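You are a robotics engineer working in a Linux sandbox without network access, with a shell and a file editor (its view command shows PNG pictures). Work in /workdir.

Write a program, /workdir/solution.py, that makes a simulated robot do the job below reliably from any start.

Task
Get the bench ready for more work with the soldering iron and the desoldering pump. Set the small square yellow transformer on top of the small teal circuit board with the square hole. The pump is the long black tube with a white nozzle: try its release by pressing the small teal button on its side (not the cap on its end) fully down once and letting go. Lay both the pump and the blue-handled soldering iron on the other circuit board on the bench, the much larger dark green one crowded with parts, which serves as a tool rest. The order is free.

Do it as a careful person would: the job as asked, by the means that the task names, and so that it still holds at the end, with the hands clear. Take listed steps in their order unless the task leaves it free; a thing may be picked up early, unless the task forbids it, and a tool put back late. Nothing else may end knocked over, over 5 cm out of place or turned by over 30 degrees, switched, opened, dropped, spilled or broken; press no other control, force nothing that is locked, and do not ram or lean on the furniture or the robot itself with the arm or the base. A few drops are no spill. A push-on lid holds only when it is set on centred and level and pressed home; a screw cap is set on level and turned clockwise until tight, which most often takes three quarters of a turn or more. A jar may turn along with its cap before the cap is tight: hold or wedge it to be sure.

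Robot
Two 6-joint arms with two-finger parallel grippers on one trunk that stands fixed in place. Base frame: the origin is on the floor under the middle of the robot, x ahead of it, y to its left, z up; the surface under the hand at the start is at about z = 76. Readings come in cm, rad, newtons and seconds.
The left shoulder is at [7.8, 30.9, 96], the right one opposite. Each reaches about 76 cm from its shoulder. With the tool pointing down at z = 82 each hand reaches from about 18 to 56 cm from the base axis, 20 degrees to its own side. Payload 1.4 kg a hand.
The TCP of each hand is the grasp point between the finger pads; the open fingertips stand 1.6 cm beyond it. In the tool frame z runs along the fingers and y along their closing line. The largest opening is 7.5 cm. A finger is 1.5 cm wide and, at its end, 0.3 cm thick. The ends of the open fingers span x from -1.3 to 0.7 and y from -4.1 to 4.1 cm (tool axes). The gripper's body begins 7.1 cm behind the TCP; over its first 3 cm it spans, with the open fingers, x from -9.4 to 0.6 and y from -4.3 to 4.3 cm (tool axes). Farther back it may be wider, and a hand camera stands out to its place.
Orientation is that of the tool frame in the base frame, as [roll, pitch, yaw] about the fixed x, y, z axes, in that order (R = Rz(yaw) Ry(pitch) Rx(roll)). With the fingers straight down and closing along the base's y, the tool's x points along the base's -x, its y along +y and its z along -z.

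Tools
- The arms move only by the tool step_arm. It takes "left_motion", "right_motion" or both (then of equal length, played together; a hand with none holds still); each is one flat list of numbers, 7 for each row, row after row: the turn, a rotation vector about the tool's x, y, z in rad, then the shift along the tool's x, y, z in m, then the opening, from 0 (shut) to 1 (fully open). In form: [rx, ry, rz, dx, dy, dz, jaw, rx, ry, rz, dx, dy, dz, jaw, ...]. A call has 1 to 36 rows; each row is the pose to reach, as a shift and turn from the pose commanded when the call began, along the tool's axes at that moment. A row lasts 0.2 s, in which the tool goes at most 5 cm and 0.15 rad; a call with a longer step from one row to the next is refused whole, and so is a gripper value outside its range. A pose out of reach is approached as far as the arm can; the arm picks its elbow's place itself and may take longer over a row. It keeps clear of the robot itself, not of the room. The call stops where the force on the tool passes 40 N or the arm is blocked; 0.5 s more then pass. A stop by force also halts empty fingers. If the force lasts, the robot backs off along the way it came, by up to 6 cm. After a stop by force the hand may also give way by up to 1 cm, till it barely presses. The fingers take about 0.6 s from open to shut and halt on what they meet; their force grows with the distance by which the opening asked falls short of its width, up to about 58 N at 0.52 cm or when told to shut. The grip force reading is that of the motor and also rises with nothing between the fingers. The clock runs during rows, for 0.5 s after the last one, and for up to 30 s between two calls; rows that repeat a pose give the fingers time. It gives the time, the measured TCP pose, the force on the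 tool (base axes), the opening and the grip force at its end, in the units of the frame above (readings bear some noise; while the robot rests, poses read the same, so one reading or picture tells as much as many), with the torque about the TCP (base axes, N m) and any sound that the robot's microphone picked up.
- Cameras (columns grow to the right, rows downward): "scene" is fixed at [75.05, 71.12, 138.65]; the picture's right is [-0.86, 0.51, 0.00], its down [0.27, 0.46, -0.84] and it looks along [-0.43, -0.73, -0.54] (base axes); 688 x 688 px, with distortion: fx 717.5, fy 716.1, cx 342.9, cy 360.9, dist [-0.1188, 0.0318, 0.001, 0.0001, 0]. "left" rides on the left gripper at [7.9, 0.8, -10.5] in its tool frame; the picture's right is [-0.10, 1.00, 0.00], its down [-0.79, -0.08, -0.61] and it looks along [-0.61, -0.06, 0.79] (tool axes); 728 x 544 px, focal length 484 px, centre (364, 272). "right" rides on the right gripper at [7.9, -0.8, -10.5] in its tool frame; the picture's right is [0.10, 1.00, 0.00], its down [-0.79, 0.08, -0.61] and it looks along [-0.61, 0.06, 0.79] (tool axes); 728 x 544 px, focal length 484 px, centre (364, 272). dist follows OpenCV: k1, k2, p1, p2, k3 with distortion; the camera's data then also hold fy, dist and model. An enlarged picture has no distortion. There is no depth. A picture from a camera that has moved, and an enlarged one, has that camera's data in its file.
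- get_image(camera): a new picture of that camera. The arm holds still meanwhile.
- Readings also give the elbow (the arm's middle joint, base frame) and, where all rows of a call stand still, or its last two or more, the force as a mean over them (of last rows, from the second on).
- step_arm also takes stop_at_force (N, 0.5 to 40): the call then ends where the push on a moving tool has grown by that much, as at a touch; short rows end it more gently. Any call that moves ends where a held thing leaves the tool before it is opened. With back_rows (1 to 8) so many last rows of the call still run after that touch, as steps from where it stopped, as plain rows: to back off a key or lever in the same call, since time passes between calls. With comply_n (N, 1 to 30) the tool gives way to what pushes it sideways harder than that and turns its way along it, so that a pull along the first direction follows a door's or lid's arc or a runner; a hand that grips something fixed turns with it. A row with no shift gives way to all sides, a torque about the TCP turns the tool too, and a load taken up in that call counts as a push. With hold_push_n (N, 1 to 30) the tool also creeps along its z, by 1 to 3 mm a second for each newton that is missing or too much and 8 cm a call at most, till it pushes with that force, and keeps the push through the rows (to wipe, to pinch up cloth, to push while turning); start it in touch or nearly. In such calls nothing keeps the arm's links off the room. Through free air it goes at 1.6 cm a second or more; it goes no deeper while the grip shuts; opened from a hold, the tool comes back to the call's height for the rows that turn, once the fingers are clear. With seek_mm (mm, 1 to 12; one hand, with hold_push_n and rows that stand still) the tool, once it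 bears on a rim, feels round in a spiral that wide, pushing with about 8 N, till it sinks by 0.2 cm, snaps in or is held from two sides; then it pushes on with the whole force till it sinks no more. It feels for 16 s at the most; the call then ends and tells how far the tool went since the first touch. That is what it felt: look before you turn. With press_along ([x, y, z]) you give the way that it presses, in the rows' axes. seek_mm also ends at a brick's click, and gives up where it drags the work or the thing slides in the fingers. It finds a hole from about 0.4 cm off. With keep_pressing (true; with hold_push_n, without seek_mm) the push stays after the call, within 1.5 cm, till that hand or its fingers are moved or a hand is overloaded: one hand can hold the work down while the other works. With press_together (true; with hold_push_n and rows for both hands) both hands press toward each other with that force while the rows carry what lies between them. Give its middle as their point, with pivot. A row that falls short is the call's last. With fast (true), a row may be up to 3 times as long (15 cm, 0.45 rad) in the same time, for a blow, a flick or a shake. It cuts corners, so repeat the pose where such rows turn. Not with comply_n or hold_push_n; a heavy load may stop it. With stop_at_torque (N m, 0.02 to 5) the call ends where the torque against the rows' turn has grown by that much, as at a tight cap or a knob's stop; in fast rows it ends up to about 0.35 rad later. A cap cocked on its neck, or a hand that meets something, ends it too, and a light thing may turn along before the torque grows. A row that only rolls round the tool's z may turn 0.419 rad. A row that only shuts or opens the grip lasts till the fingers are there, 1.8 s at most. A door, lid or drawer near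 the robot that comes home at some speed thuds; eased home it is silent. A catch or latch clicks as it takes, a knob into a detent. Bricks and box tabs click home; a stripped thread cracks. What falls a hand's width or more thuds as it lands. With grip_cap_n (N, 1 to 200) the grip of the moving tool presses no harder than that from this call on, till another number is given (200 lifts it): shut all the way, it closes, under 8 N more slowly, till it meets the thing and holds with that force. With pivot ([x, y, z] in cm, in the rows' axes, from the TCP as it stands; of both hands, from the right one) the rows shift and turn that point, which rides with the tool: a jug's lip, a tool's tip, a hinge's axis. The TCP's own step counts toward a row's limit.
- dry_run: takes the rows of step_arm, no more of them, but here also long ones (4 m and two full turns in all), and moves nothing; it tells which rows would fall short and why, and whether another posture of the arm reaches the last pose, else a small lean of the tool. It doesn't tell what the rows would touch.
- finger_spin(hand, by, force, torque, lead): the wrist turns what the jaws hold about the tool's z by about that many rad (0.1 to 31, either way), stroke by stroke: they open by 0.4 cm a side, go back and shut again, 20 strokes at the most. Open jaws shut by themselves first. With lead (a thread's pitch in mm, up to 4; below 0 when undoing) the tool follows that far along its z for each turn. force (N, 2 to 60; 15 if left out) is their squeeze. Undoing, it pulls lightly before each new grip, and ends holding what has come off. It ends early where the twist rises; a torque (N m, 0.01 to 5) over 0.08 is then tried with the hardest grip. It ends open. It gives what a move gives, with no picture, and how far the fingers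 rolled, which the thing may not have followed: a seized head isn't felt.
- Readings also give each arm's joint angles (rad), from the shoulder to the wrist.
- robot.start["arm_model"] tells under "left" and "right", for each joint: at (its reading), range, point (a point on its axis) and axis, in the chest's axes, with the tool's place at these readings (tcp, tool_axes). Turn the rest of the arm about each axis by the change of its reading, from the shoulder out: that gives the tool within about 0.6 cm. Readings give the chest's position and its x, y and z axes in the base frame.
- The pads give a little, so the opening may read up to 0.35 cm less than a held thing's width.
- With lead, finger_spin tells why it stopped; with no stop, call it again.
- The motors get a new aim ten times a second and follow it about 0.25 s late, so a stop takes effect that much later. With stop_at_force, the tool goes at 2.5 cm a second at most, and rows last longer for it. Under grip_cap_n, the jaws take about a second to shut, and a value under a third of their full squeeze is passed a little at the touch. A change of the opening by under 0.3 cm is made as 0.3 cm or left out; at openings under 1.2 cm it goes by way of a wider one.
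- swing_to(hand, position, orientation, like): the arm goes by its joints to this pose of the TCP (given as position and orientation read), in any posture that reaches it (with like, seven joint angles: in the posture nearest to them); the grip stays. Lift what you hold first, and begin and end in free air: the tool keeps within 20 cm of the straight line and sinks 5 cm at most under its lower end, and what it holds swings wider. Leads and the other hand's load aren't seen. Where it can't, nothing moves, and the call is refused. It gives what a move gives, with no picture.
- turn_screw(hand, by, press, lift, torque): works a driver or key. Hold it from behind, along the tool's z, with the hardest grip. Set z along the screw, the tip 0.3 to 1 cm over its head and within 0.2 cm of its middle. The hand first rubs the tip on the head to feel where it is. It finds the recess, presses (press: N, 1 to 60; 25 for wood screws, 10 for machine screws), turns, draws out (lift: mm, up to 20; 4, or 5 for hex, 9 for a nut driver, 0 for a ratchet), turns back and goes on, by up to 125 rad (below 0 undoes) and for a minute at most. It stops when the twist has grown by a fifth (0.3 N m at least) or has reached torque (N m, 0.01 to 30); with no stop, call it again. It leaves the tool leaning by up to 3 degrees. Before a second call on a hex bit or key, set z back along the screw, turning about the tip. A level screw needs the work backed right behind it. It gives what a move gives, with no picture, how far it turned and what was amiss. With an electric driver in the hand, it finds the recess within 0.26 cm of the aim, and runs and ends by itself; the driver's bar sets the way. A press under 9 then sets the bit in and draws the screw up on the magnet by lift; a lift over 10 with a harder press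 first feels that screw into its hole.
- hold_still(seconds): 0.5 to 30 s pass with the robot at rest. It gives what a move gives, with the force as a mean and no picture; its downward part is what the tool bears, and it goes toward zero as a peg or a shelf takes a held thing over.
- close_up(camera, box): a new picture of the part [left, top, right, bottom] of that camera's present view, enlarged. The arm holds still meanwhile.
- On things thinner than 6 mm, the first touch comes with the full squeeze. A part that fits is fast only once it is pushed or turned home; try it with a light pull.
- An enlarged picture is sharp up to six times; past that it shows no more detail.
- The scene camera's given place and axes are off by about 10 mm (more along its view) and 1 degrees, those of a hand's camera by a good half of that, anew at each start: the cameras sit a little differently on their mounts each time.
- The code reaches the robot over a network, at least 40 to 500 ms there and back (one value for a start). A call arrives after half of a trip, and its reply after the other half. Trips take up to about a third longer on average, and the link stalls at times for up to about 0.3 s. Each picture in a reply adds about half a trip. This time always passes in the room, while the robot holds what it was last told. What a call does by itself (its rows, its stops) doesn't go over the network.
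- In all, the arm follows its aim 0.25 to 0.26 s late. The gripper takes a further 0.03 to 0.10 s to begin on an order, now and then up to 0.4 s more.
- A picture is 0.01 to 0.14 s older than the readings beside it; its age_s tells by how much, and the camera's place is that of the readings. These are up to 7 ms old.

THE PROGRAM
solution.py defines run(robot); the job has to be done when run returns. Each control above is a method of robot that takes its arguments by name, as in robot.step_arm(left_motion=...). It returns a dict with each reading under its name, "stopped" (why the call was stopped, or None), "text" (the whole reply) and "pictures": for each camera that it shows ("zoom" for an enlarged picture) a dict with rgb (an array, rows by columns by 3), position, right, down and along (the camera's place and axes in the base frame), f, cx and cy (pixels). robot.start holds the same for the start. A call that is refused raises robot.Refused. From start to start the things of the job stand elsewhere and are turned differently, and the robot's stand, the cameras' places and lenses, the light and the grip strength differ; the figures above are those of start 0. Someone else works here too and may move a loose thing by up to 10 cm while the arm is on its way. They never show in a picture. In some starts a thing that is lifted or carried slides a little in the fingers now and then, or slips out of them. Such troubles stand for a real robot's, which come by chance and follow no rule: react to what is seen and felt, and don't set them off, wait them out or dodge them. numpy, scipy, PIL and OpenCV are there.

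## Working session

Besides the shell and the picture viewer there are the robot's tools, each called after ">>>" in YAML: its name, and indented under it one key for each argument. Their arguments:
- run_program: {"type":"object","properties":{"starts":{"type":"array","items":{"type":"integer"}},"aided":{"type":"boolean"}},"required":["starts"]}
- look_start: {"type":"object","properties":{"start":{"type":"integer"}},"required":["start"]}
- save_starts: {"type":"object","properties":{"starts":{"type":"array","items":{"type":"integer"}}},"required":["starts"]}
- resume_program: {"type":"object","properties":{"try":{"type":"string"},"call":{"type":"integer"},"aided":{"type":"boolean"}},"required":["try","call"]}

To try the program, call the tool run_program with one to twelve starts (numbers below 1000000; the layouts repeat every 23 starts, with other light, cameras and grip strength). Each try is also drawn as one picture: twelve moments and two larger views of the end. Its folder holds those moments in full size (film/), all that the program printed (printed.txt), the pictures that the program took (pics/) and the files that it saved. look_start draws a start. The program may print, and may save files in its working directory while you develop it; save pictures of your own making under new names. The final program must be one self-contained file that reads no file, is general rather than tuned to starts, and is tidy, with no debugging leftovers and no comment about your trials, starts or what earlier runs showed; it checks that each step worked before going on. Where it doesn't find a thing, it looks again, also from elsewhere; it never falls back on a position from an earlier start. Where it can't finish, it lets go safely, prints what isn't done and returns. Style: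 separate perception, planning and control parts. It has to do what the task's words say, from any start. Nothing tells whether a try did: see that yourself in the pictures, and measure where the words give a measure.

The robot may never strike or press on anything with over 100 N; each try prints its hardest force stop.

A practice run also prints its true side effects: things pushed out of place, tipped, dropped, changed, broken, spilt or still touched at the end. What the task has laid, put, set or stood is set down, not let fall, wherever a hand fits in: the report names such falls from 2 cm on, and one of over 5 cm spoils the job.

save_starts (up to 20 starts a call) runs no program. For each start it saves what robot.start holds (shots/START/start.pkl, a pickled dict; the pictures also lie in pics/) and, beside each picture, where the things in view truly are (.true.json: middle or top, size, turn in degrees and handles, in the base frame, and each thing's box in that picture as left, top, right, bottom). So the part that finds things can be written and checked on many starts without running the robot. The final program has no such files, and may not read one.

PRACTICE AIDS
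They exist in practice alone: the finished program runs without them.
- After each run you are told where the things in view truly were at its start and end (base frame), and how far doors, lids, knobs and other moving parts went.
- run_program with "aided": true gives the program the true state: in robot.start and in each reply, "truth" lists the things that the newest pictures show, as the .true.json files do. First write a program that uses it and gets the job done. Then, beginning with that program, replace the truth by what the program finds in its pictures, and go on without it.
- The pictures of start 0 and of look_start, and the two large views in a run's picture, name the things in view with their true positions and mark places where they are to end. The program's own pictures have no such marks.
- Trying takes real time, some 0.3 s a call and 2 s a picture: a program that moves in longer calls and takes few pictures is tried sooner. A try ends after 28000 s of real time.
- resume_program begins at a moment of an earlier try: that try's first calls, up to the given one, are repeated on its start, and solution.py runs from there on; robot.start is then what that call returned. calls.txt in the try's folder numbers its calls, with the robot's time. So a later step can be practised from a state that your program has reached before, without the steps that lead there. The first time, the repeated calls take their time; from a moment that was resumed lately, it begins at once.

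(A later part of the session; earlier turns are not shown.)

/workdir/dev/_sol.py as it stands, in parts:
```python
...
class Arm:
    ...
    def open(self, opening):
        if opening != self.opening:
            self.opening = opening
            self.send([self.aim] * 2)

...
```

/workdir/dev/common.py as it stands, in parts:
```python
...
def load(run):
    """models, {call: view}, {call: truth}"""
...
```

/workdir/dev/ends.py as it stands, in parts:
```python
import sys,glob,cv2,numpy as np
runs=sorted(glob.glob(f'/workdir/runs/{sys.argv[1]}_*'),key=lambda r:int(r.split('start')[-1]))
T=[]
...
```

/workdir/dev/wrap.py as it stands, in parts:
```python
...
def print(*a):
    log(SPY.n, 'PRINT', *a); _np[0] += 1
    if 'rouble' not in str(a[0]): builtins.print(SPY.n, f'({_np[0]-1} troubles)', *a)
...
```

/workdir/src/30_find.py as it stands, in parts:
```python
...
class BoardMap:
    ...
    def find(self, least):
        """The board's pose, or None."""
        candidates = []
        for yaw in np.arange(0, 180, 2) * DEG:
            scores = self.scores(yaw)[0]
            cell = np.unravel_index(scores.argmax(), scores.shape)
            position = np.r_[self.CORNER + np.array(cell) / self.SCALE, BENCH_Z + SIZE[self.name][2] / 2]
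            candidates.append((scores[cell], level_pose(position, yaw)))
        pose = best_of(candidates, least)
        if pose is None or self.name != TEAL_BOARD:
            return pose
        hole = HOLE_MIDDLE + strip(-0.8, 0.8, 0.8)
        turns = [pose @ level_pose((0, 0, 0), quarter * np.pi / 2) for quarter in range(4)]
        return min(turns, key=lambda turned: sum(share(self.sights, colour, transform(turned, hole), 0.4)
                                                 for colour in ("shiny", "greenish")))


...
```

View /workdir/dev/m.jpg

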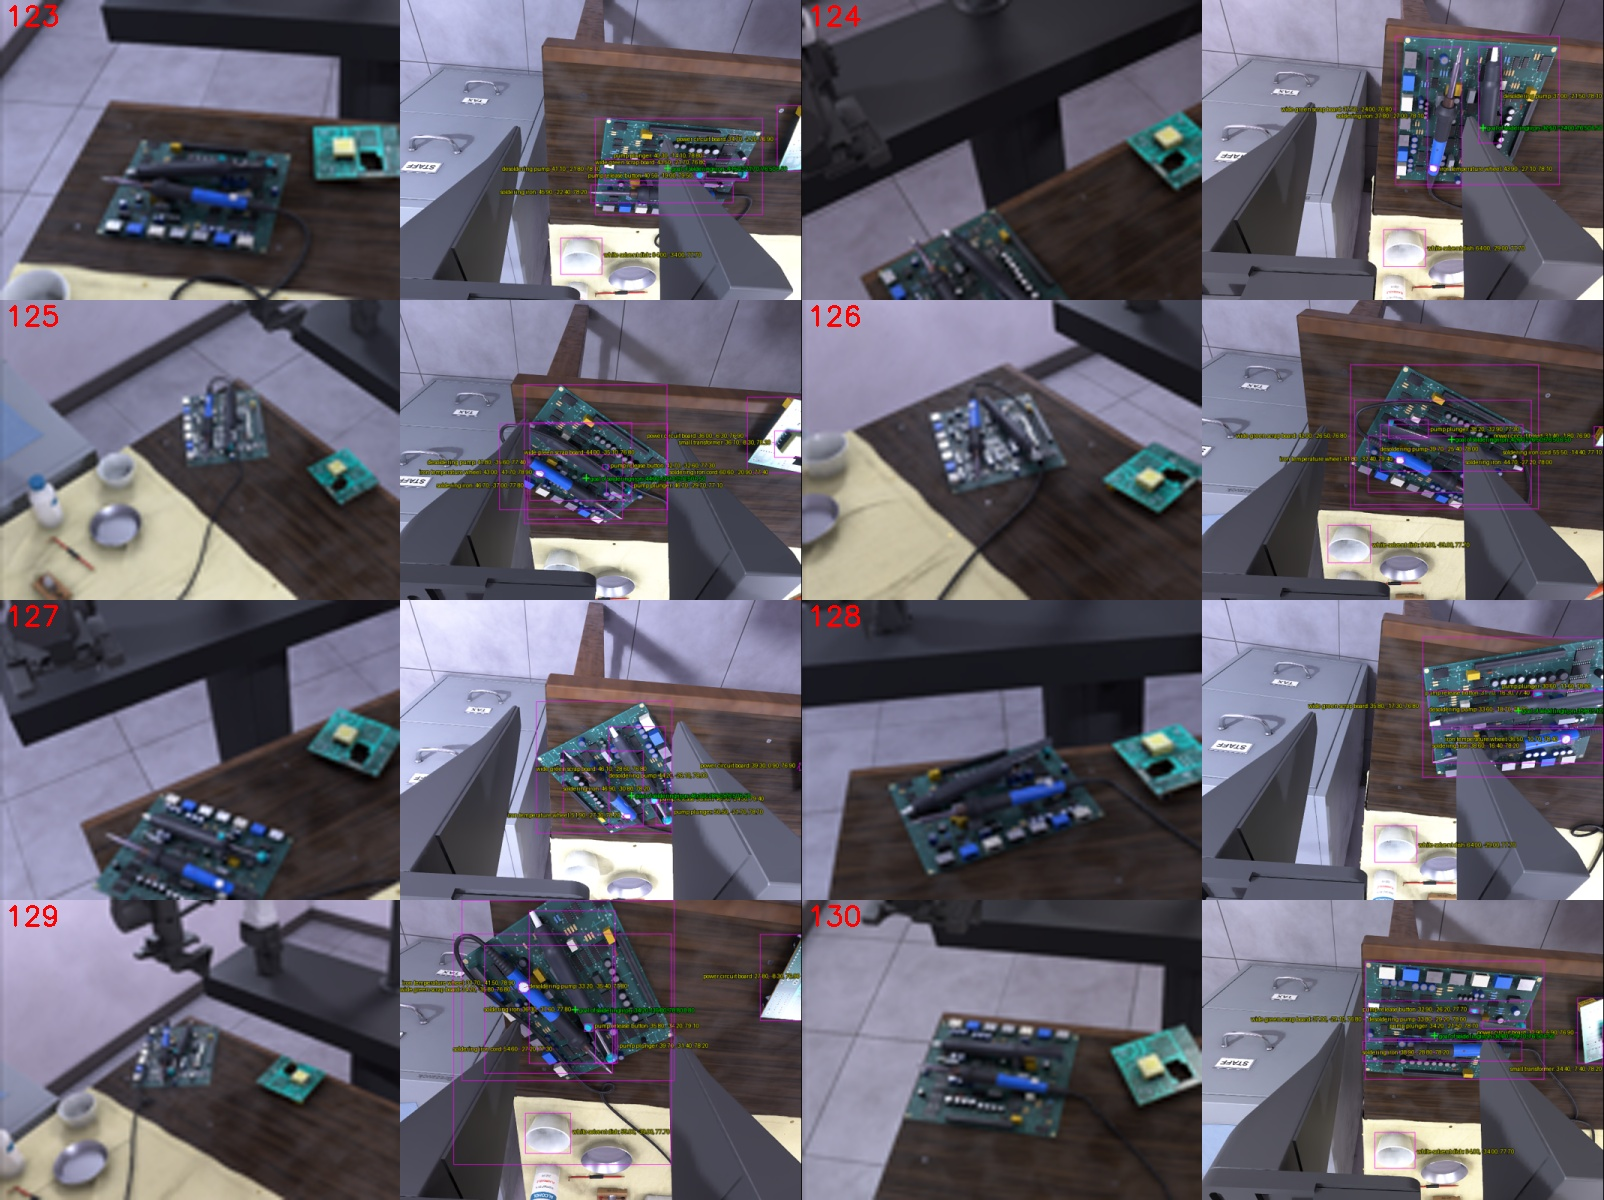

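```bash
cd /workdir && rm -rf runs/*/pics && cmp solution.py dev/final_v3.py && echo same
```

```text
same
```

>>> run_program:
  starts: [132,133,134,135,136,137,138,139]

```text
start 132: the program ran to its end; ended at 751 s after 413 calls; force stops 0; side effects: none; picture: runs/030_start132/film.png
truly, at the start (base frame, cm): small transformer middle [38.7, 13.9, 76.6], turned -109.0 degrees; power circuit board middle [32.8, -5.1, 76.9], turned 135.0 degrees; pump release button middle [46.4, 10.6, 78.1], slid to -0.0 (shut 0.0, open 0.2); desoldering pump middle [47.2, 7.7, 77.1], turned -85.0 degrees; wide green scrap board middle [37.0, -30.3, 76.8], turned -71.0 degrees; soldering iron middle [63.8, -12.0, 77.1], turned -164.0 degrees; pump plunger middle [46.5, 15.4, 77.1], slid to -0.0 (shut 0.0, open 4.0); large screwdriver middle [76.0, 23.5, 77.1], turned -15.0 degrees; soldering iron cord middle [74.4, 5.4, 76.7]; nipper handle middle [76.5, 24.0, 77.8], turned to 29.8 degrees (shut 0.0, open 30.0); wire nippers middle [75.8, 28.7, 76.7], turned 5.0 degrees
truly, at the end (base frame, cm): small transformer middle [31.3, -4.2, 78.2], turned -133.0 degrees; power circuit board middle [32.8, -5.1, 76.9], turned 135.0 degrees; pump release button middle [35.0, -33.4, 77.2], slid to -0.0 (shut 0.0, open 0.2); desoldering pump middle [33.6, -30.7, 78.1], turned 97.0 degrees; wide green scrap board middle [37.1, -30.3, 76.8], turned -71.0 degrees; soldering iron middle [39.8, -30.1, 78.4], turned -95.0 degrees; pump plunger middle [34.6, -38.3, 77.3], slid to -0.0 (shut 0.0, open 4.0); iron temperature wheel middle [40.5, -24.2, 79.0], turned to 25.0 degrees (shut -125.0, open 125.0); white solvent dish middle [64.0, -39.0, 77.7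], turned -90.0 degrees
truly, parts that move: pump release button slides from 0 (shut) to 2 (open) mm: -0 at the start, -0 to 2 on the way, -0 at the end; pump plunger slides from 0 (shut) to 40 (open) mm: -0 at the start, -0 to -0 on the way, -0 at the end; nipper handle turns from 0 (shut) to 30 (open) degrees: 29.8 at the start, 29.8 to 29.8 on the way, 29.8 at the end; iron temperature wheel turns from -125 (shut) to 125 (open) degrees: 25 at the start, 25 to 25 on the way, 25 at the end; bench outlet switch turns from -12 (shut) to 12 (open) degrees: -12 at the start, -12 to -12 on the way, -12 at the end
Trouble: the transformer is no longer where it was seen
The job is done.

start 133: the program ran to its end; ended at 836 s after 479 calls; force stops 0; side effects: none; picture: runs/030_start133/film.png
truly, at the start (base frame, cm): small transformer middle [36.8, 12.9, 76.6], turned 25.0 degrees; power circuit board middle [37.1, -7.1, 76.9], turned 128.0 degrees; pump release button middle [50.7, 11.0, 78.1], slid to -0.0 (shut 0.0, open 0.2); desoldering pump middle [52.5, 8.6, 77.1], turned -65.0 degrees; wide green scrap board middle [51.5, -31.5, 76.8], turned -78.0 degrees; soldering iron middle [61.9, -7.3, 77.3], turned 174.0 degrees; pump plunger middle [49.2, 15.6, 77.1], slid to -0.0 (shut 0.0, open 4.0); iron temperature wheel middle [67.8, -8.0, 78.2], turned to 25.0 degrees (shut -125.0, open 125.0); white solvent dish middle [69.0, -34.0, 77.7], turned -90.0 degrees; soldering iron cord middle [72.3, -1.9, 76.9]
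truly, at the end (base frame, cm): small transformer middle [35.0, -5.8, 78.2], turned 39.0 degrees; power circuit board middle [36.9, -6.9, 76.9], turned 128.0 degrees; pump release button middle [49.5, -35.0, 77.6], slid to -0.0 (shut 0.0, open 0.2); desoldering pump middle [47.7, -32.5, 77.9], turned 104.0 degrees; wide green scrap board middle [51.2, -31.2, 76.8], turned -76.0 degrees; soldering iron middle [55.9, -30.3, 78.1], turned -78.0 degrees; pump plunger middle [49.5, -39.9, 77.0], slid to -0.0 (shut 0.0, open 4.0); iron temperature wheel middle [54.9, -24.3, 78.2], turned to 25.0 degrees (shut -125.0, open 125.0)
truly, parts that move: pump release button slides from 0 (shut) to 2 (open) mm: -0 at the start, -0 to 2 on the way, -0 at the end; pump plunger slides from 0 (shut) to 40 (open) mm: -0 at the start, -0 to -0 on the way, -0 at the end; iron temperature wheel turns from -125 (shut) to 125 (open) degrees: 25 at the start, 25 to 25 on the way, 25 at the end; nipper handle turns from 0 (shut) to 30 (open) degrees: 29.8 at the start, 29.8 to 29.8 on the way, 29.8 at the end; bench outlet switch turns from -12 (shut) to 12 (open) degrees: -12 at the start, -12 to -12 on the way, -12 at the end
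Trouble: something holds the right hand back
Trouble: something holds the right hand back
The job is done.

start 134: the program ran to its end; ended at 682 s after 340 calls; force stops 0; side effects: none; picture: runs/030_start134/film.png
truly, at the start (base frame, cm): small transformer middle [29.3, 20.1, 76.6], turned 90.0 degrees; power circuit board middle [26.6, -1.1, 76.9], turned 171.0 degrees; pump release button middle [36.2, 13.8, 78.1], slid to -0.0 (shut 0.0, open 0.2); desoldering pump middle [36.9, 10.9, 77.1], turned -87.0 degrees; wide green scrap board middle [41.9, -29.5, 76.8], turned 72.0 degrees; soldering iron middle [42.7, 1.7, 77.1], turned 99.0 degrees; iron temperature wheel middle [43.4, -4.3, 77.6], turned to 25.0 degrees (shut -125.0, open 125.0); pump plunger middle [36.5, 18.6, 77.1], slid to -0.0 (shut 0.0, open 4.0); soldering iron cord middle [61.3, 2.4, 76.7]; white solvent dish middle [59.0, -34.0, 77.7], turned -90.0 degrees; steel parts dish middle [67.0, -23.0, 77.0], turned -90.0 degrees
truly, at the end (base frame, cm): small transformer middle [24.6, -1.2, 78.2], turned 82.0 degrees; power circuit board middle [26.6, -1.1, 76.9], turned 171.0 degrees; pump release button middle [38.9, -26.0, 78.1], slid to -0.0 (shut 0.0, open 0.2); desoldering pump middle [39.4, -29.1, 78.1], turned -102.0 degrees; wide green scrap board middle [41.9, -29.5, 76.8], turned 72.0 degrees; soldering iron middle [44.7, -30.2, 78.2], turned -105.0 degrees; pump plunger middle [41.0, -21.5, 78.8], slid to -0.0 (shut 0.0, open 4.0); iron temperature wheel middle [46.6, -24.5, 78.5], turned to 25.0 degrees (shut -125.0, open 125.0); white solvent dish middle [59.0, -34.0, 77.7], turned -90.0 degrees; large screwdriver middle [71.0, 28.5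, 77.1], turned -15.0 degrees
truly, parts that move: pump release button slides from 0 (shut) to 2 (open) mm: -0 at the start, -0 to 2 on the way, -0 at the end; iron temperature wheel turns from -125 (shut) to 125 (open) degrees: 25 at the start, 25 to 25 on the way, 25 at the end; pump plunger slides from 0 (shut) to 40 (open) mm: -0 at the start, -0 to -0 on the way, -0 at the end; nipper handle turns from 0 (shut) to 30 (open) degrees: 29.8 at the start, 29.8 to 29.8 on the way, 29.8 at the end; bench outlet switch turns from -12 (shut) to 12 (open) degrees: -12 at the start, -12 to -12 on the way, -12 at the end
The job is done.

start 135: the program ran to its end; ended at 593 s after 364 calls; force stops 0; side effects: none; picture: runs/030_start135/film.png
truly, at the start (base frame, cm): small transformer middle [40.1, 27.0, 76.6], turned -155.0 degrees; power circuit board middle [32.1, 6.7, 76.9], turned -48.0 degrees; pump release button middle [51.0, 26.3, 78.1], slid to -0.0 (shut 0.0, open 0.2); desoldering pump middle [51.4, 23.4, 77.1], turned -94.0 degrees; wide green scrap board middle [45.6, -21.4, 76.8], turned -87.0 degrees; soldering iron middle [57.3, -0.5, 77.1], turned -179.0 degrees; pump plunger middle [51.8, 31.1, 77.1], slid to -0.0 (shut 0.0, open 4.0); iron temperature wheel middle [63.3, -0.6, 77.6], turned to 25.0 degrees (shut -125.0, open 125.0); large screwdriver middle [76.0, 33.5, 77.1], turned -15.0 degrees
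truly, at the end (base frame, cm): small transformer middle [33.8, 5.4, 78.2], turned -138.0 degrees; power circuit board middle [32.1, 6.7, 76.9], turned -48.0 degrees; desoldering pump middle [42.4, -21.8, 78.0], turned -89.0 degrees; wide green scrap board middle [45.6, -21.4, 76.8], turned -87.0 degrees; soldering iron middle [48.4, -20.8, 78.3], turned -87.0 degrees; pump plunger middle [42.3, -14.1, 78.7], slid to -0.0 (shut 0.0, open 4.0); iron temperature wheel middle [48.2, -14.8, 78.6], turned to 25.0 degrees (shut -125.0, open 125.0); white solvent dish middle [64.0, -29.0, 77.7], turned -90.0 degrees
truly, parts that move: pump release button slides from 0 (shut) to 2 (open) mm: -0 at the start, -0 to 2 on the way, -0 at the end; pump plunger slides from 0 (shut) to 40 (open) mm: -0 at the start, -0 to -0 on the way, -0 at the end; iron temperature wheel turns from -125 (shut) to 125 (open) degrees: 25 at the start, 25 to 25 on the way, 25 at the end; nipper handle turns from 0 (shut) to 30 (open) degrees: 29.8 at the start, 29.8 to 29.8 on the way, 29.8 at the end; bench outlet switch turns from -12 (shut) to 12 (open) degrees: -12 at the start, -12 to -12 on the way, -12 at the end; tweezer leaf turns from 0 (shut) to 3 (open) degrees: 3.2 at the start, 3.2 to 3.2 on the way, 3.2 at the end
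Trouble: the left arm stopped: stopped in row 5 (left hand): the held thing left the tool; the commanded pose is now the measured one
The job is done.

start 136: the program ran to its end; ended at 583 s after 340 calls; force stops 0; side effects: none; picture: runs/030_start136/film.png
truly, at the start (base frame, cm): small transformer middle [28.0, 27.3, 76.6], turned -111.0 degrees; power circuit board middle [33.1, 9.1, 76.9], turned -108.0 degrees; pump release button middle [44.7, 17.4, 77.9], slid to -0.0 (shut 0.0, open 0.2); desoldering pump middle [46.8, 15.2, 77.1], turned -63.0 degrees; wide green scrap board middle [40.6, -15.0, 76.8], turned 30.0 degrees; soldering iron middle [52.4, 1.7, 77.1], turned 0.0 degrees; pump plunger middle [43.3, 22.1, 77.1], slid to -0.0 (shut 0.0, open 4.0); iron temperature wheel middle [46.3, 1.5, 77.7], turned to 25.0 degrees (shut -125.0, open 125.0); soldering iron cord middle [60.2, 15.8, 76.7]; large screwdriver middle [76.0, 33.5, 77.1], turned -15.0 degrees
truly, at the end (base frame, cm): small transformer middle [32.8, 6.6, 78.2], turned 70.0 degrees; power circuit board middle [33.1, 9.1, 76.9], turned -108.0 degrees; pump release button middle [37.2, -15.6, 77.2], slid to -0.0 (shut 0.0, open 0.2); desoldering pump middle [39.1, -13.2, 78.1], turned 33.0 degrees; wide green scrap board middle [40.6, -15.0, 76.8], turned 30.0 degrees; soldering iron middle [42.4, -17.5, 77.8], turned 29.0 degrees; iron temperature wheel middle [37.2, -20.3, 78.9], turned to 25.0 degrees (shut -125.0, open 125.0); pump plunger middle [32.6, -17.4, 77.3], slid to -0.0 (shut 0.0, open 4.0); white solvent dish middle [64.0, -29.0, 77.7], turned -90.0 degrees
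truly, parts that move: pump release button slides from 0 (shut) to 2 (open) mm: -0 at the start, -0 to 2 on the way, -0 at the end; pump plunger slides from 0 (shut) to 40 (open) mm: -0 at the start, -0 to -0 on the way, -0 at the end; iron temperature wheel turns from -125 (shut) to 125 (open) degrees: 25 at the start, 25 to 25 on the way, 25 at the end; nipper handle turns from 0 (shut) to 30 (open) degrees: 29.8 at the start, 29.8 to 29.8 on the way, 29.8 at the end; bench outlet switch turns from -12 (shut) to 12 (open) degrees: -12 at the start, -12 to -12 on the way, -12 at the end
The job is done.

start 137: the program ran to its end; ended at 617 s after 378 calls; force stops 0; side effects: none; picture: runs/030_start137/film.png
truly, at the start (base frame, cm): small transformer middle [33.6, 21.6, 76.6], turned 179.0 degrees; power circuit board middle [31.0, 11.7, 76.9], turned 78.0 degrees; pump release button middle [46.2, 17.1, 78.1], slid to -0.0 (shut 0.0, open 0.2); desoldering pump middle [45.5, 14.2, 77.1], turned -114.0 degrees; wide green scrap board middle [38.2, -21.8, 76.8], turned 19.0 degrees; soldering iron middle [54.9, -5.9, 77.3], turned 175.0 degrees; pump plunger middle [48.7, 21.3, 77.1], slid to -0.0 (shut 0.0, open 4.0); iron temperature wheel middle [60.9, -6.5, 78.1], turned to 25.0 degrees (shut -125.0, open 125.0); soldering iron cord middle [67.1, -0.6, 77.0]
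truly, at the end (base frame, cm): small transformer middle [30.7, 14.1, 78.2], turned 78.0 degrees; power circuit board middle [31.0, 11.7, 76.9], turned 77.0 degrees; desoldering pump middle [37.2, -19.6, 78.1], turned -157.0 degrees; wide green scrap board middle [38.2, -21.7, 76.8], turned 19.0 degrees; soldering iron middle [40.2, -25.5, 77.9], turned -151.0 degrees; iron temperature wheel middle [45.6, -22.8, 78.1], turned to 25.0 degrees (shut -125.0, open 125.0); pump plunger middle [44.2, -16.6, 78.9], slid to -0.0 (shut 0.0, open 4.0); white solvent dish middle [64.0, -34.0, 77.7], turned -90.0 degrees; soldering iron cord middle [60.2, -13.8, 77.4]; large screwdriver middle [76.0, 28.5, 77.1], turned -15.0 degrees
truly, parts that move: pump release button slides from 0 (shut) to 2 (open) mm: -0 at the start, -0 to 2 on the way, -0 at the end; pump plunger slides from 0 (shut) to 40 (open) mm: -0 at the start, -0 to -0 on the way, -0 at the end; iron temperature wheel turns from -125 (shut) to 125 (open) degrees: 25 at the start, 25 to 25 on the way, 25 at the end; nipper handle turns from 0 (shut) to 30 (open) degrees: 29.8 at the start, 29.8 to 29.8 on the way, 29.8 at the end; bench outlet switch turns from -12 (shut) to 12 (open) degrees: -12 at the start, -12 to -12 on the way, -12 at the end
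Trouble: something holds the right hand back
The job is done.

start 138: the program ran to its end; ended at 614 s after 364 calls; force stops 0; side effects: none; picture: runs/030_start138/film.png
truly, at the start (base frame, cm): small transformer middle [38.5, 20.9, 76.6], turned 172.0 degrees; power circuit board middle [33.4, -4.3, 76.9], turned 88.0 degrees; pump release button middle [43.1, 6.1, 78.1], slid to -0.0 (shut 0.0, open 0.2); desoldering pump middle [43.8, 3.2, 77.1], turned -89.0 degrees; wide green scrap board middle [42.1, -36.6, 76.8], turned -95.0 degrees; soldering iron middle [54.3, -11.9, 77.1], turned 2.0 degrees; iron temperature wheel middle [48.3, -12.1, 77.6], turned to 25.0 degrees (shut -125.0, open 125.0); pump plunger middle [43.6, 10.9, 77.1], slid to -0.0 (shut 0.0, open 4.0); soldering iron cord middle [61.0, -1.2, 76.8]; black meter lead middle [72.3, 43.1, 76.3]; large screwdriver middle [76.0, 23.5, 77.1], turned -15.0 degrees; tweezer leaf middle [75.2, 42.9, 76.9], turned to 3.2 degrees (shut 0.0, open 3.0); curved tweezers middle [75.7, 43.2, 76.5], turned 46.0 degrees
truly, at the end (base frame, cm): small transformer middle [32.9, -2.1, 78.2], turned 89.0 degrees; power circuit board middle [33.4, -4.3, 76.9], turned 88.0 degrees; pump release button middle [37.4, -39.0, 76.9], slid to -0.0 (shut 0.0, open 0.2); desoldering pump middle [38.4, -36.3, 78.1], turned 85.0 degrees; wide green scrap board middle [42.1, -36.6, 76.8], turned -95.0 degrees; soldering iron middle [44.2, -36.6, 78.2], turned -92.0 degrees; pump plunger middle [37.7, -44.0, 77.3], slid to -0.0 (shut 0.0, open 4.0); iron temperature wheel middle [44.2, -30.5, 78.2], turned to 25.0 degrees (shut -125.0, open 125.0); white solvent dish middle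 [64.0, -39.0, 77.7], turned -90.0 degrees
truly, parts that move: pump release button slides from 0 (shut) to 2 (open) mm: -0 at the start, -0 to 2 on the way, -0 at the end; iron temperature wheel turns from -125 (shut) to 125 (open) degrees: 25 at the start, 25 to 25 on the way, 25 at the end; pump plunger slides from 0 (shut) to 40 (open) mm: -0 at the start, -0 to -0 on the way, -0 at the end; tweezer leaf turns from 0 (shut) to 3 (open) degrees: 3.2 at the start, 3.2 to 3.2 on the way, 3.2 at the end; nipper handle turns from 0 (shut) to 30 (open) degrees: 29.8 at the start, 29.8 to 29.8 on the way, 29.8 at the end; bench outlet switch turns from -12 (shut) to 12 (open) degrees: -12 at the start, -12 to -12 on the way, -12 at the end
Trouble: the right arm stopped: stopped in row 6 (right hand): the held thing left the tool; the commanded pose is now the measured one
Trouble: the left arm stopped: stopped in row 5 (left hand): the held thing left the tool; the commanded pose is now the measured one
The job is done.

start 139: the program ran to its end; ended at 564 s after 332 calls; force stops 0; side effects: none; picture: runs/030_start139/film.png
truly, at the start (base frame, cm): small transformer middle [29.2, 13.1, 76.6], turned 93.0 degrees; power circuit board middle [36.8, 2.3, 76.9], turned 8.0 degrees; pump release button middle [48.6, 25.1, 78.1], slid to -0.0 (shut 0.0, open 0.2); desoldering pump middle [47.4, 22.4, 77.1], turned -124.0 degrees; wide green scrap board middle [42.1, -22.2, 76.8], turned 96.0 degrees; soldering iron middle [59.1, -0.8, 77.1], turned -170.0 degrees; pump plunger middle [51.7, 28.8, 77.1], slid to -0.0 (shut 0.0, open 4.0); iron temperature wheel middle [65.0, 0.1, 77.6], turned to 25.0 degrees (shut -125.0, open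 125.0); large screwdriver middle [76.0, 33.5, 77.1], turned -15.0 degrees; soldering iron cord middle [73.1, 15.4, 76.7]; white solvent dish middle [64.0, -29.0, 77.7], turned -90.0 degrees
truly, at the end (base frame, cm): small transformer middle [38.7, 2.5, 78.2], turned 99.0 degrees; power circuit board middle [36.7, 2.3, 76.9], turned 7.0 degrees; pump release button middle [39.0, -25.7, 77.7], slid to -0.0 (shut 0.0, open 0.2); desoldering pump middle [39.5, -22.7, 78.2], turned 101.0 degrees; wide green scrap board middle [42.0, -22.2, 76.8], turned 96.0 degrees; soldering iron middle [45.2, -22.1, 78.1], turned -87.0 degrees; pump plunger middle [41.0, -30.2, 77.7], slid to -0.0 (shut 0.0, open 4.0); iron temperature wheel middle [45.5, -16.0, 77.9], turned to 25.0 degrees (shut -125.0, open 125.0); white solvent dish middle [64.0, -29.0, 77.7], turned -90.0 degrees; large screwdriver middle [76.0, 33.5, 77.1], turned -15.0 degrees
truly, parts that move: pump release button slides from 0 (shut) to 2 (open) mm: -0 at the start, -0 to 2 on the way, -0 at the end; pump plunger slides from 0 (shut) to 40 (open) mm: -0 at the start, -0 to -0 on the way, -0 at the end; iron temperature wheel turns from -125 (shut) to 125 (open) degrees: 25 at the start, 25 to 25 on the way, 25 at the end; nipper handle turns from 0 (shut) to 30 (open) degrees: 29.8 at the start, 29.8 to 29.8 on the way, 29.8 at the end; bench outlet switch turns from -12 (shut) to 12 (open) degrees: -12 at the start, -12 to -12 on the way, -12 at the end; tweezer leaf turns from 0 (shut) to 3 (open) degrees: 3.2 at the start, 3.2 to 3.2 on the way, 3.2 at the end
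Trouble: the left arm stopped: stopped in row 7 (left hand): the held thing left the tool; the commanded pose is now the measured one
The job is done.
```

```bash
cd /workdir/dev && cat > se.py <<'EOF'
import sys,glob,cv2,json,numpy as np
runs=sorted(glob.glob(f'/workdir/runs/{sys.argv[1]}_*'),key=lambda r:int(r.split('start')[-1]))
T=[]
for r in runs:
    c=json.load(open(r+'/pics/000_scene.json')); fs=sorted(glob.glob(r+'/film/*.png'))
    R=np.array([c['right'],c['down'],c['along']]); p=np.array(c['position'])
    X,Y=np.meshgrid(np.linspace(100,20,400),np.linspace(45,-52,480),indexing='ij')
    P=(np.stack([X,Y,X*0+77],-1).reshape(-1,3)-p)@R.T
    K=np.array([[c['f'],0,c['cx']],[0,c.get('fy',c['f']),c['cy']],[0,0,1.]])
    uv=cv2.projectPoints(P,np.zeros(3),np.zeros(3),K,np.array(c.get('dist',[0]*5),float))[0].reshape(400,480,2).astype(np.float32)
    t=np.hstack([cv2.remap(cv2.imread(f)[:688,:688],uv[...,0],uv[...,1],cv2.INTER_CUBIC) for f in (fs[0],fs[-1])])
    cv2.putText(t,r.split('start')[-1],(5,25),0,0.9,(0,0,255),2); T.append(t)
if len(T)%2: T.append(T[0]*0)
print(cv2.imread(fs[0]).shape)
cv2.imwrite('/workdir/dev/m.jpg',np.vstack([np.hstack(T[i:i+2]) for i in range(0,len(T),2)]))
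EOF
./py se.py 030
```

```text
(400, 640, 3)
```

View /workdir/dev/m.jpg

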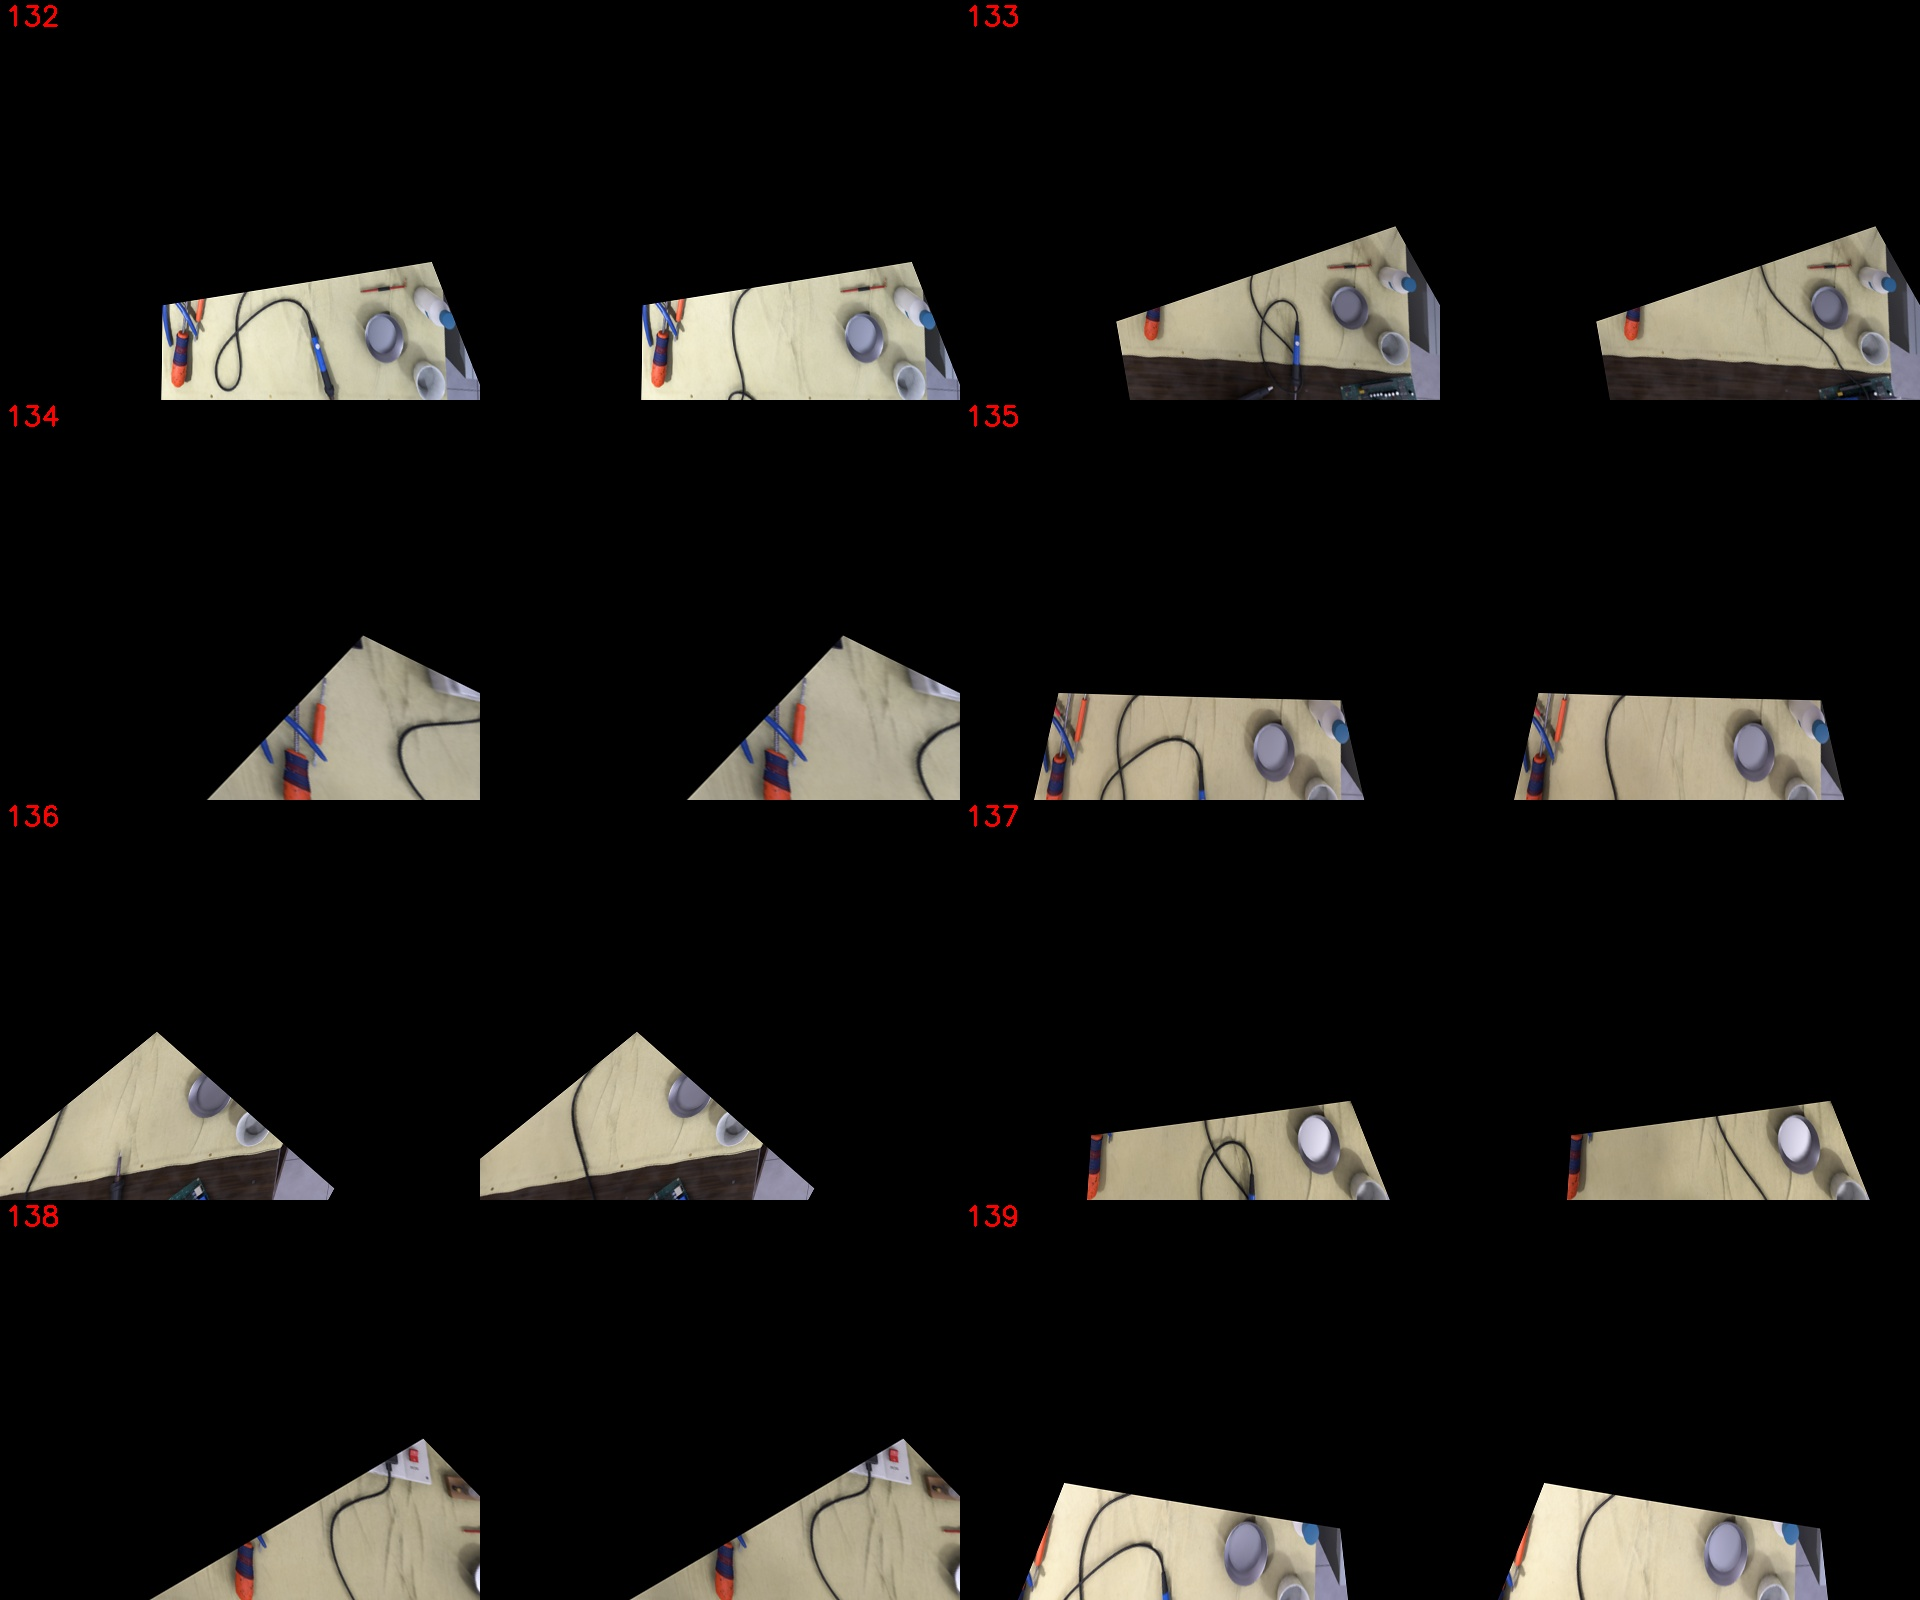

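```bash
cd /workdir/dev && sed -i 's/cv2.imread(f)\[:688,:688\],uv\[...,0\],uv\[...,1\]/cv2.imread(f)[:400,:400],uv[...,0]*400\/688,uv[...,1]*400\/688/' se.py && ./py se.py 030
```

```text
(400, 640, 3)
```

View /workdir/dev/m.jpg

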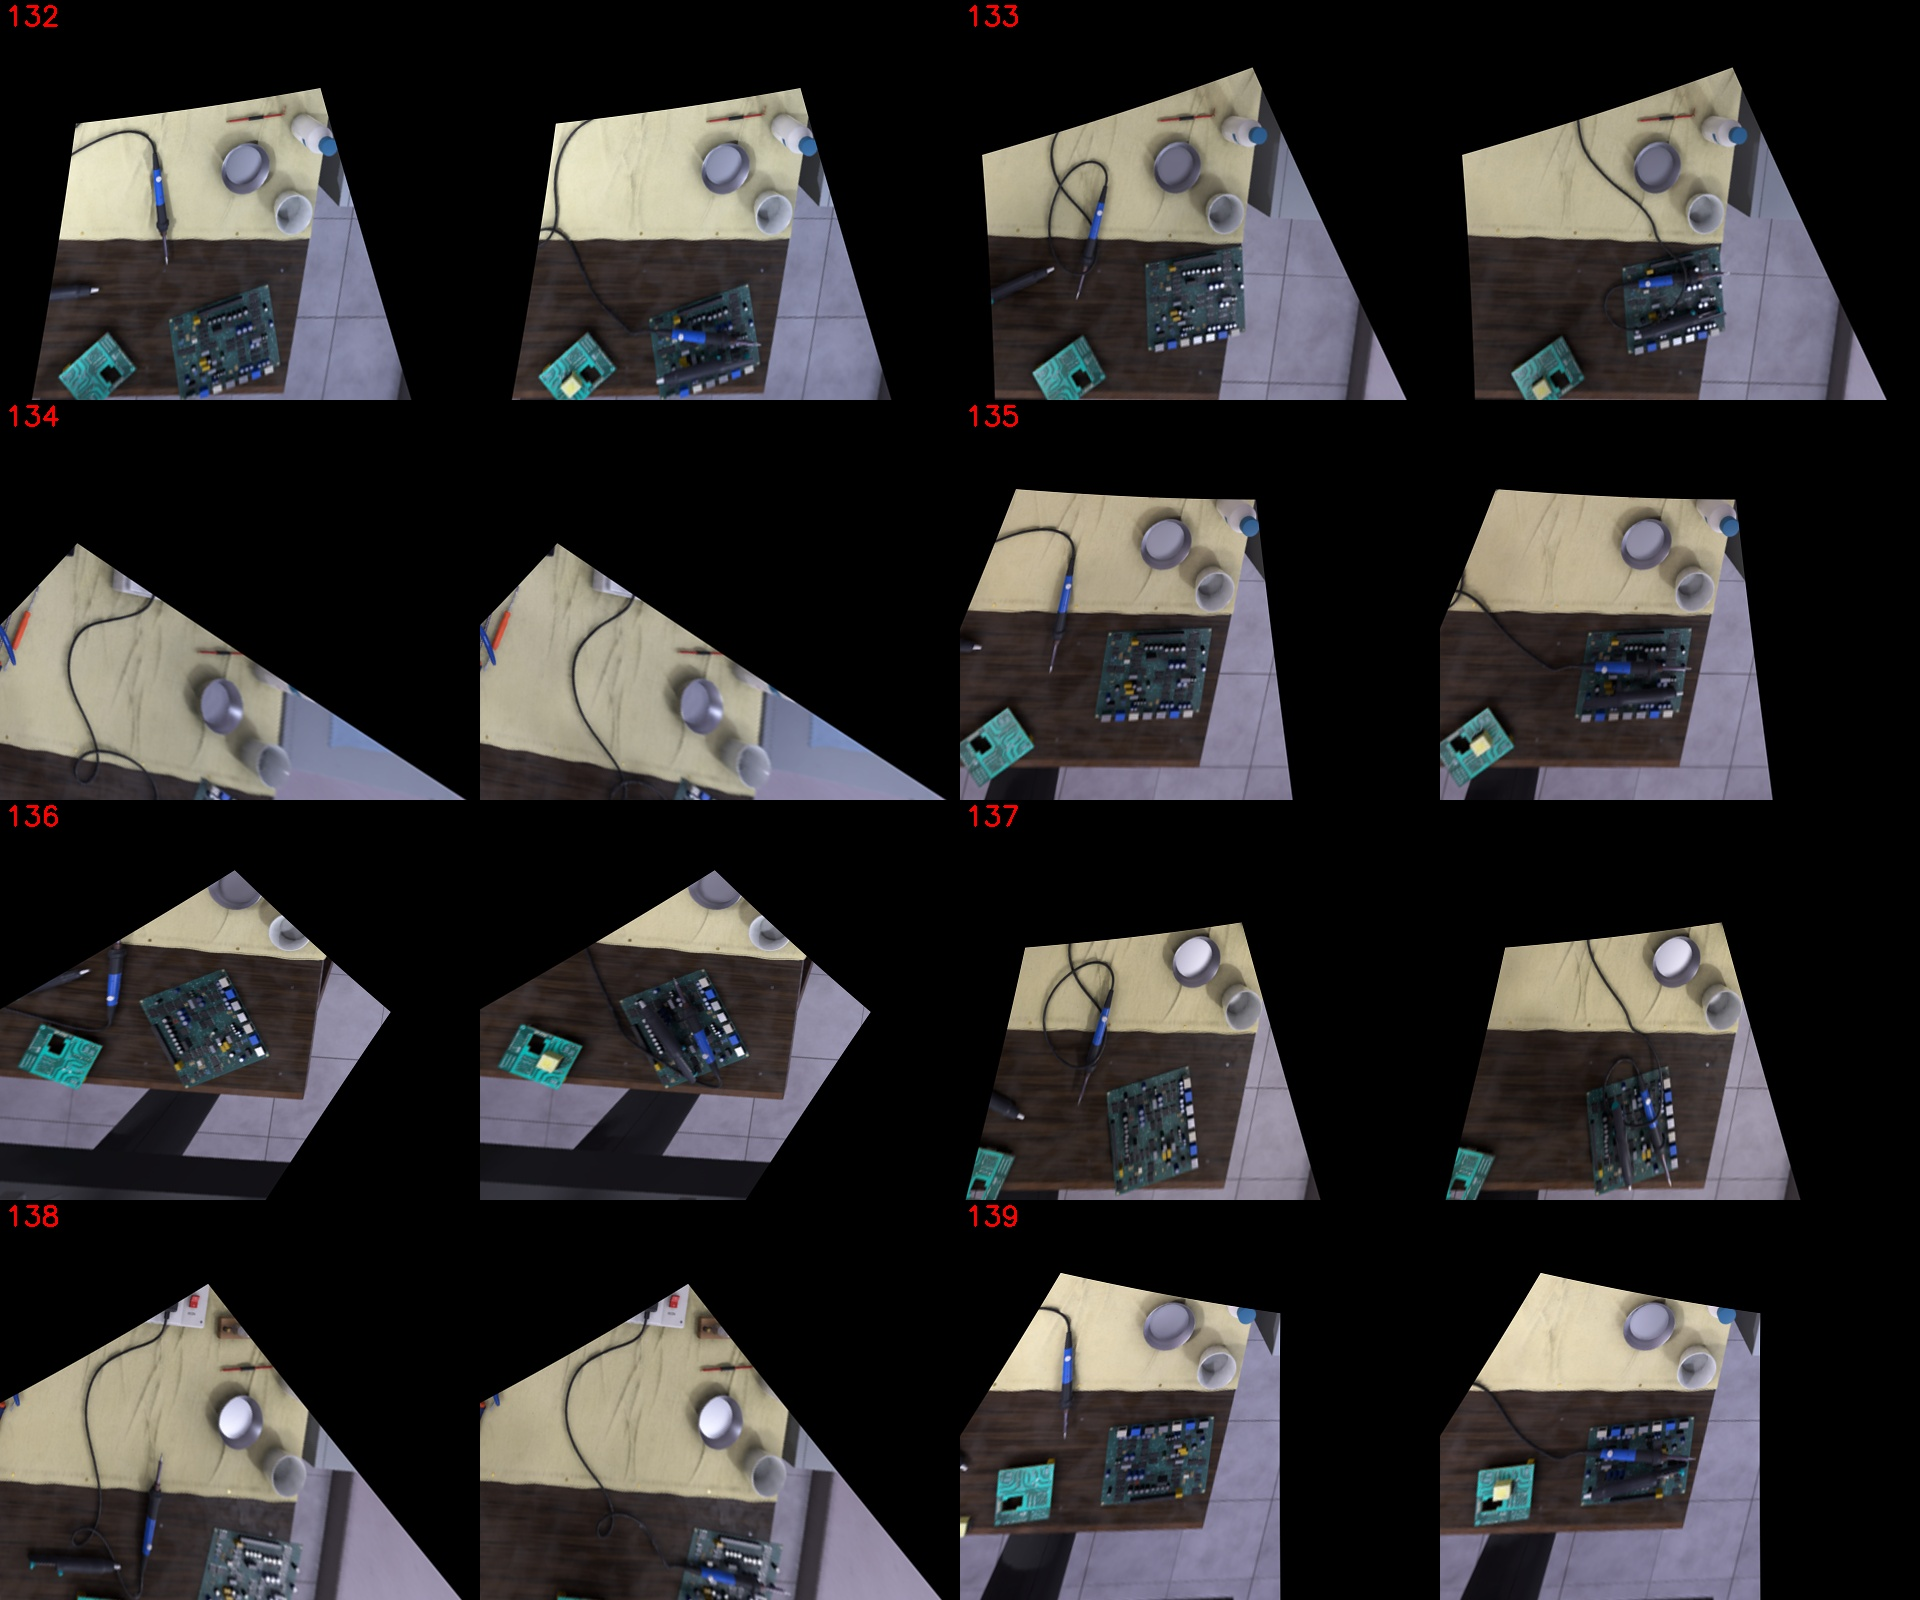

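```bash
cd /workdir && rm -rf runs/*/pics && cmp solution.py dev/final_v3.py && echo same
```

```text
same
```

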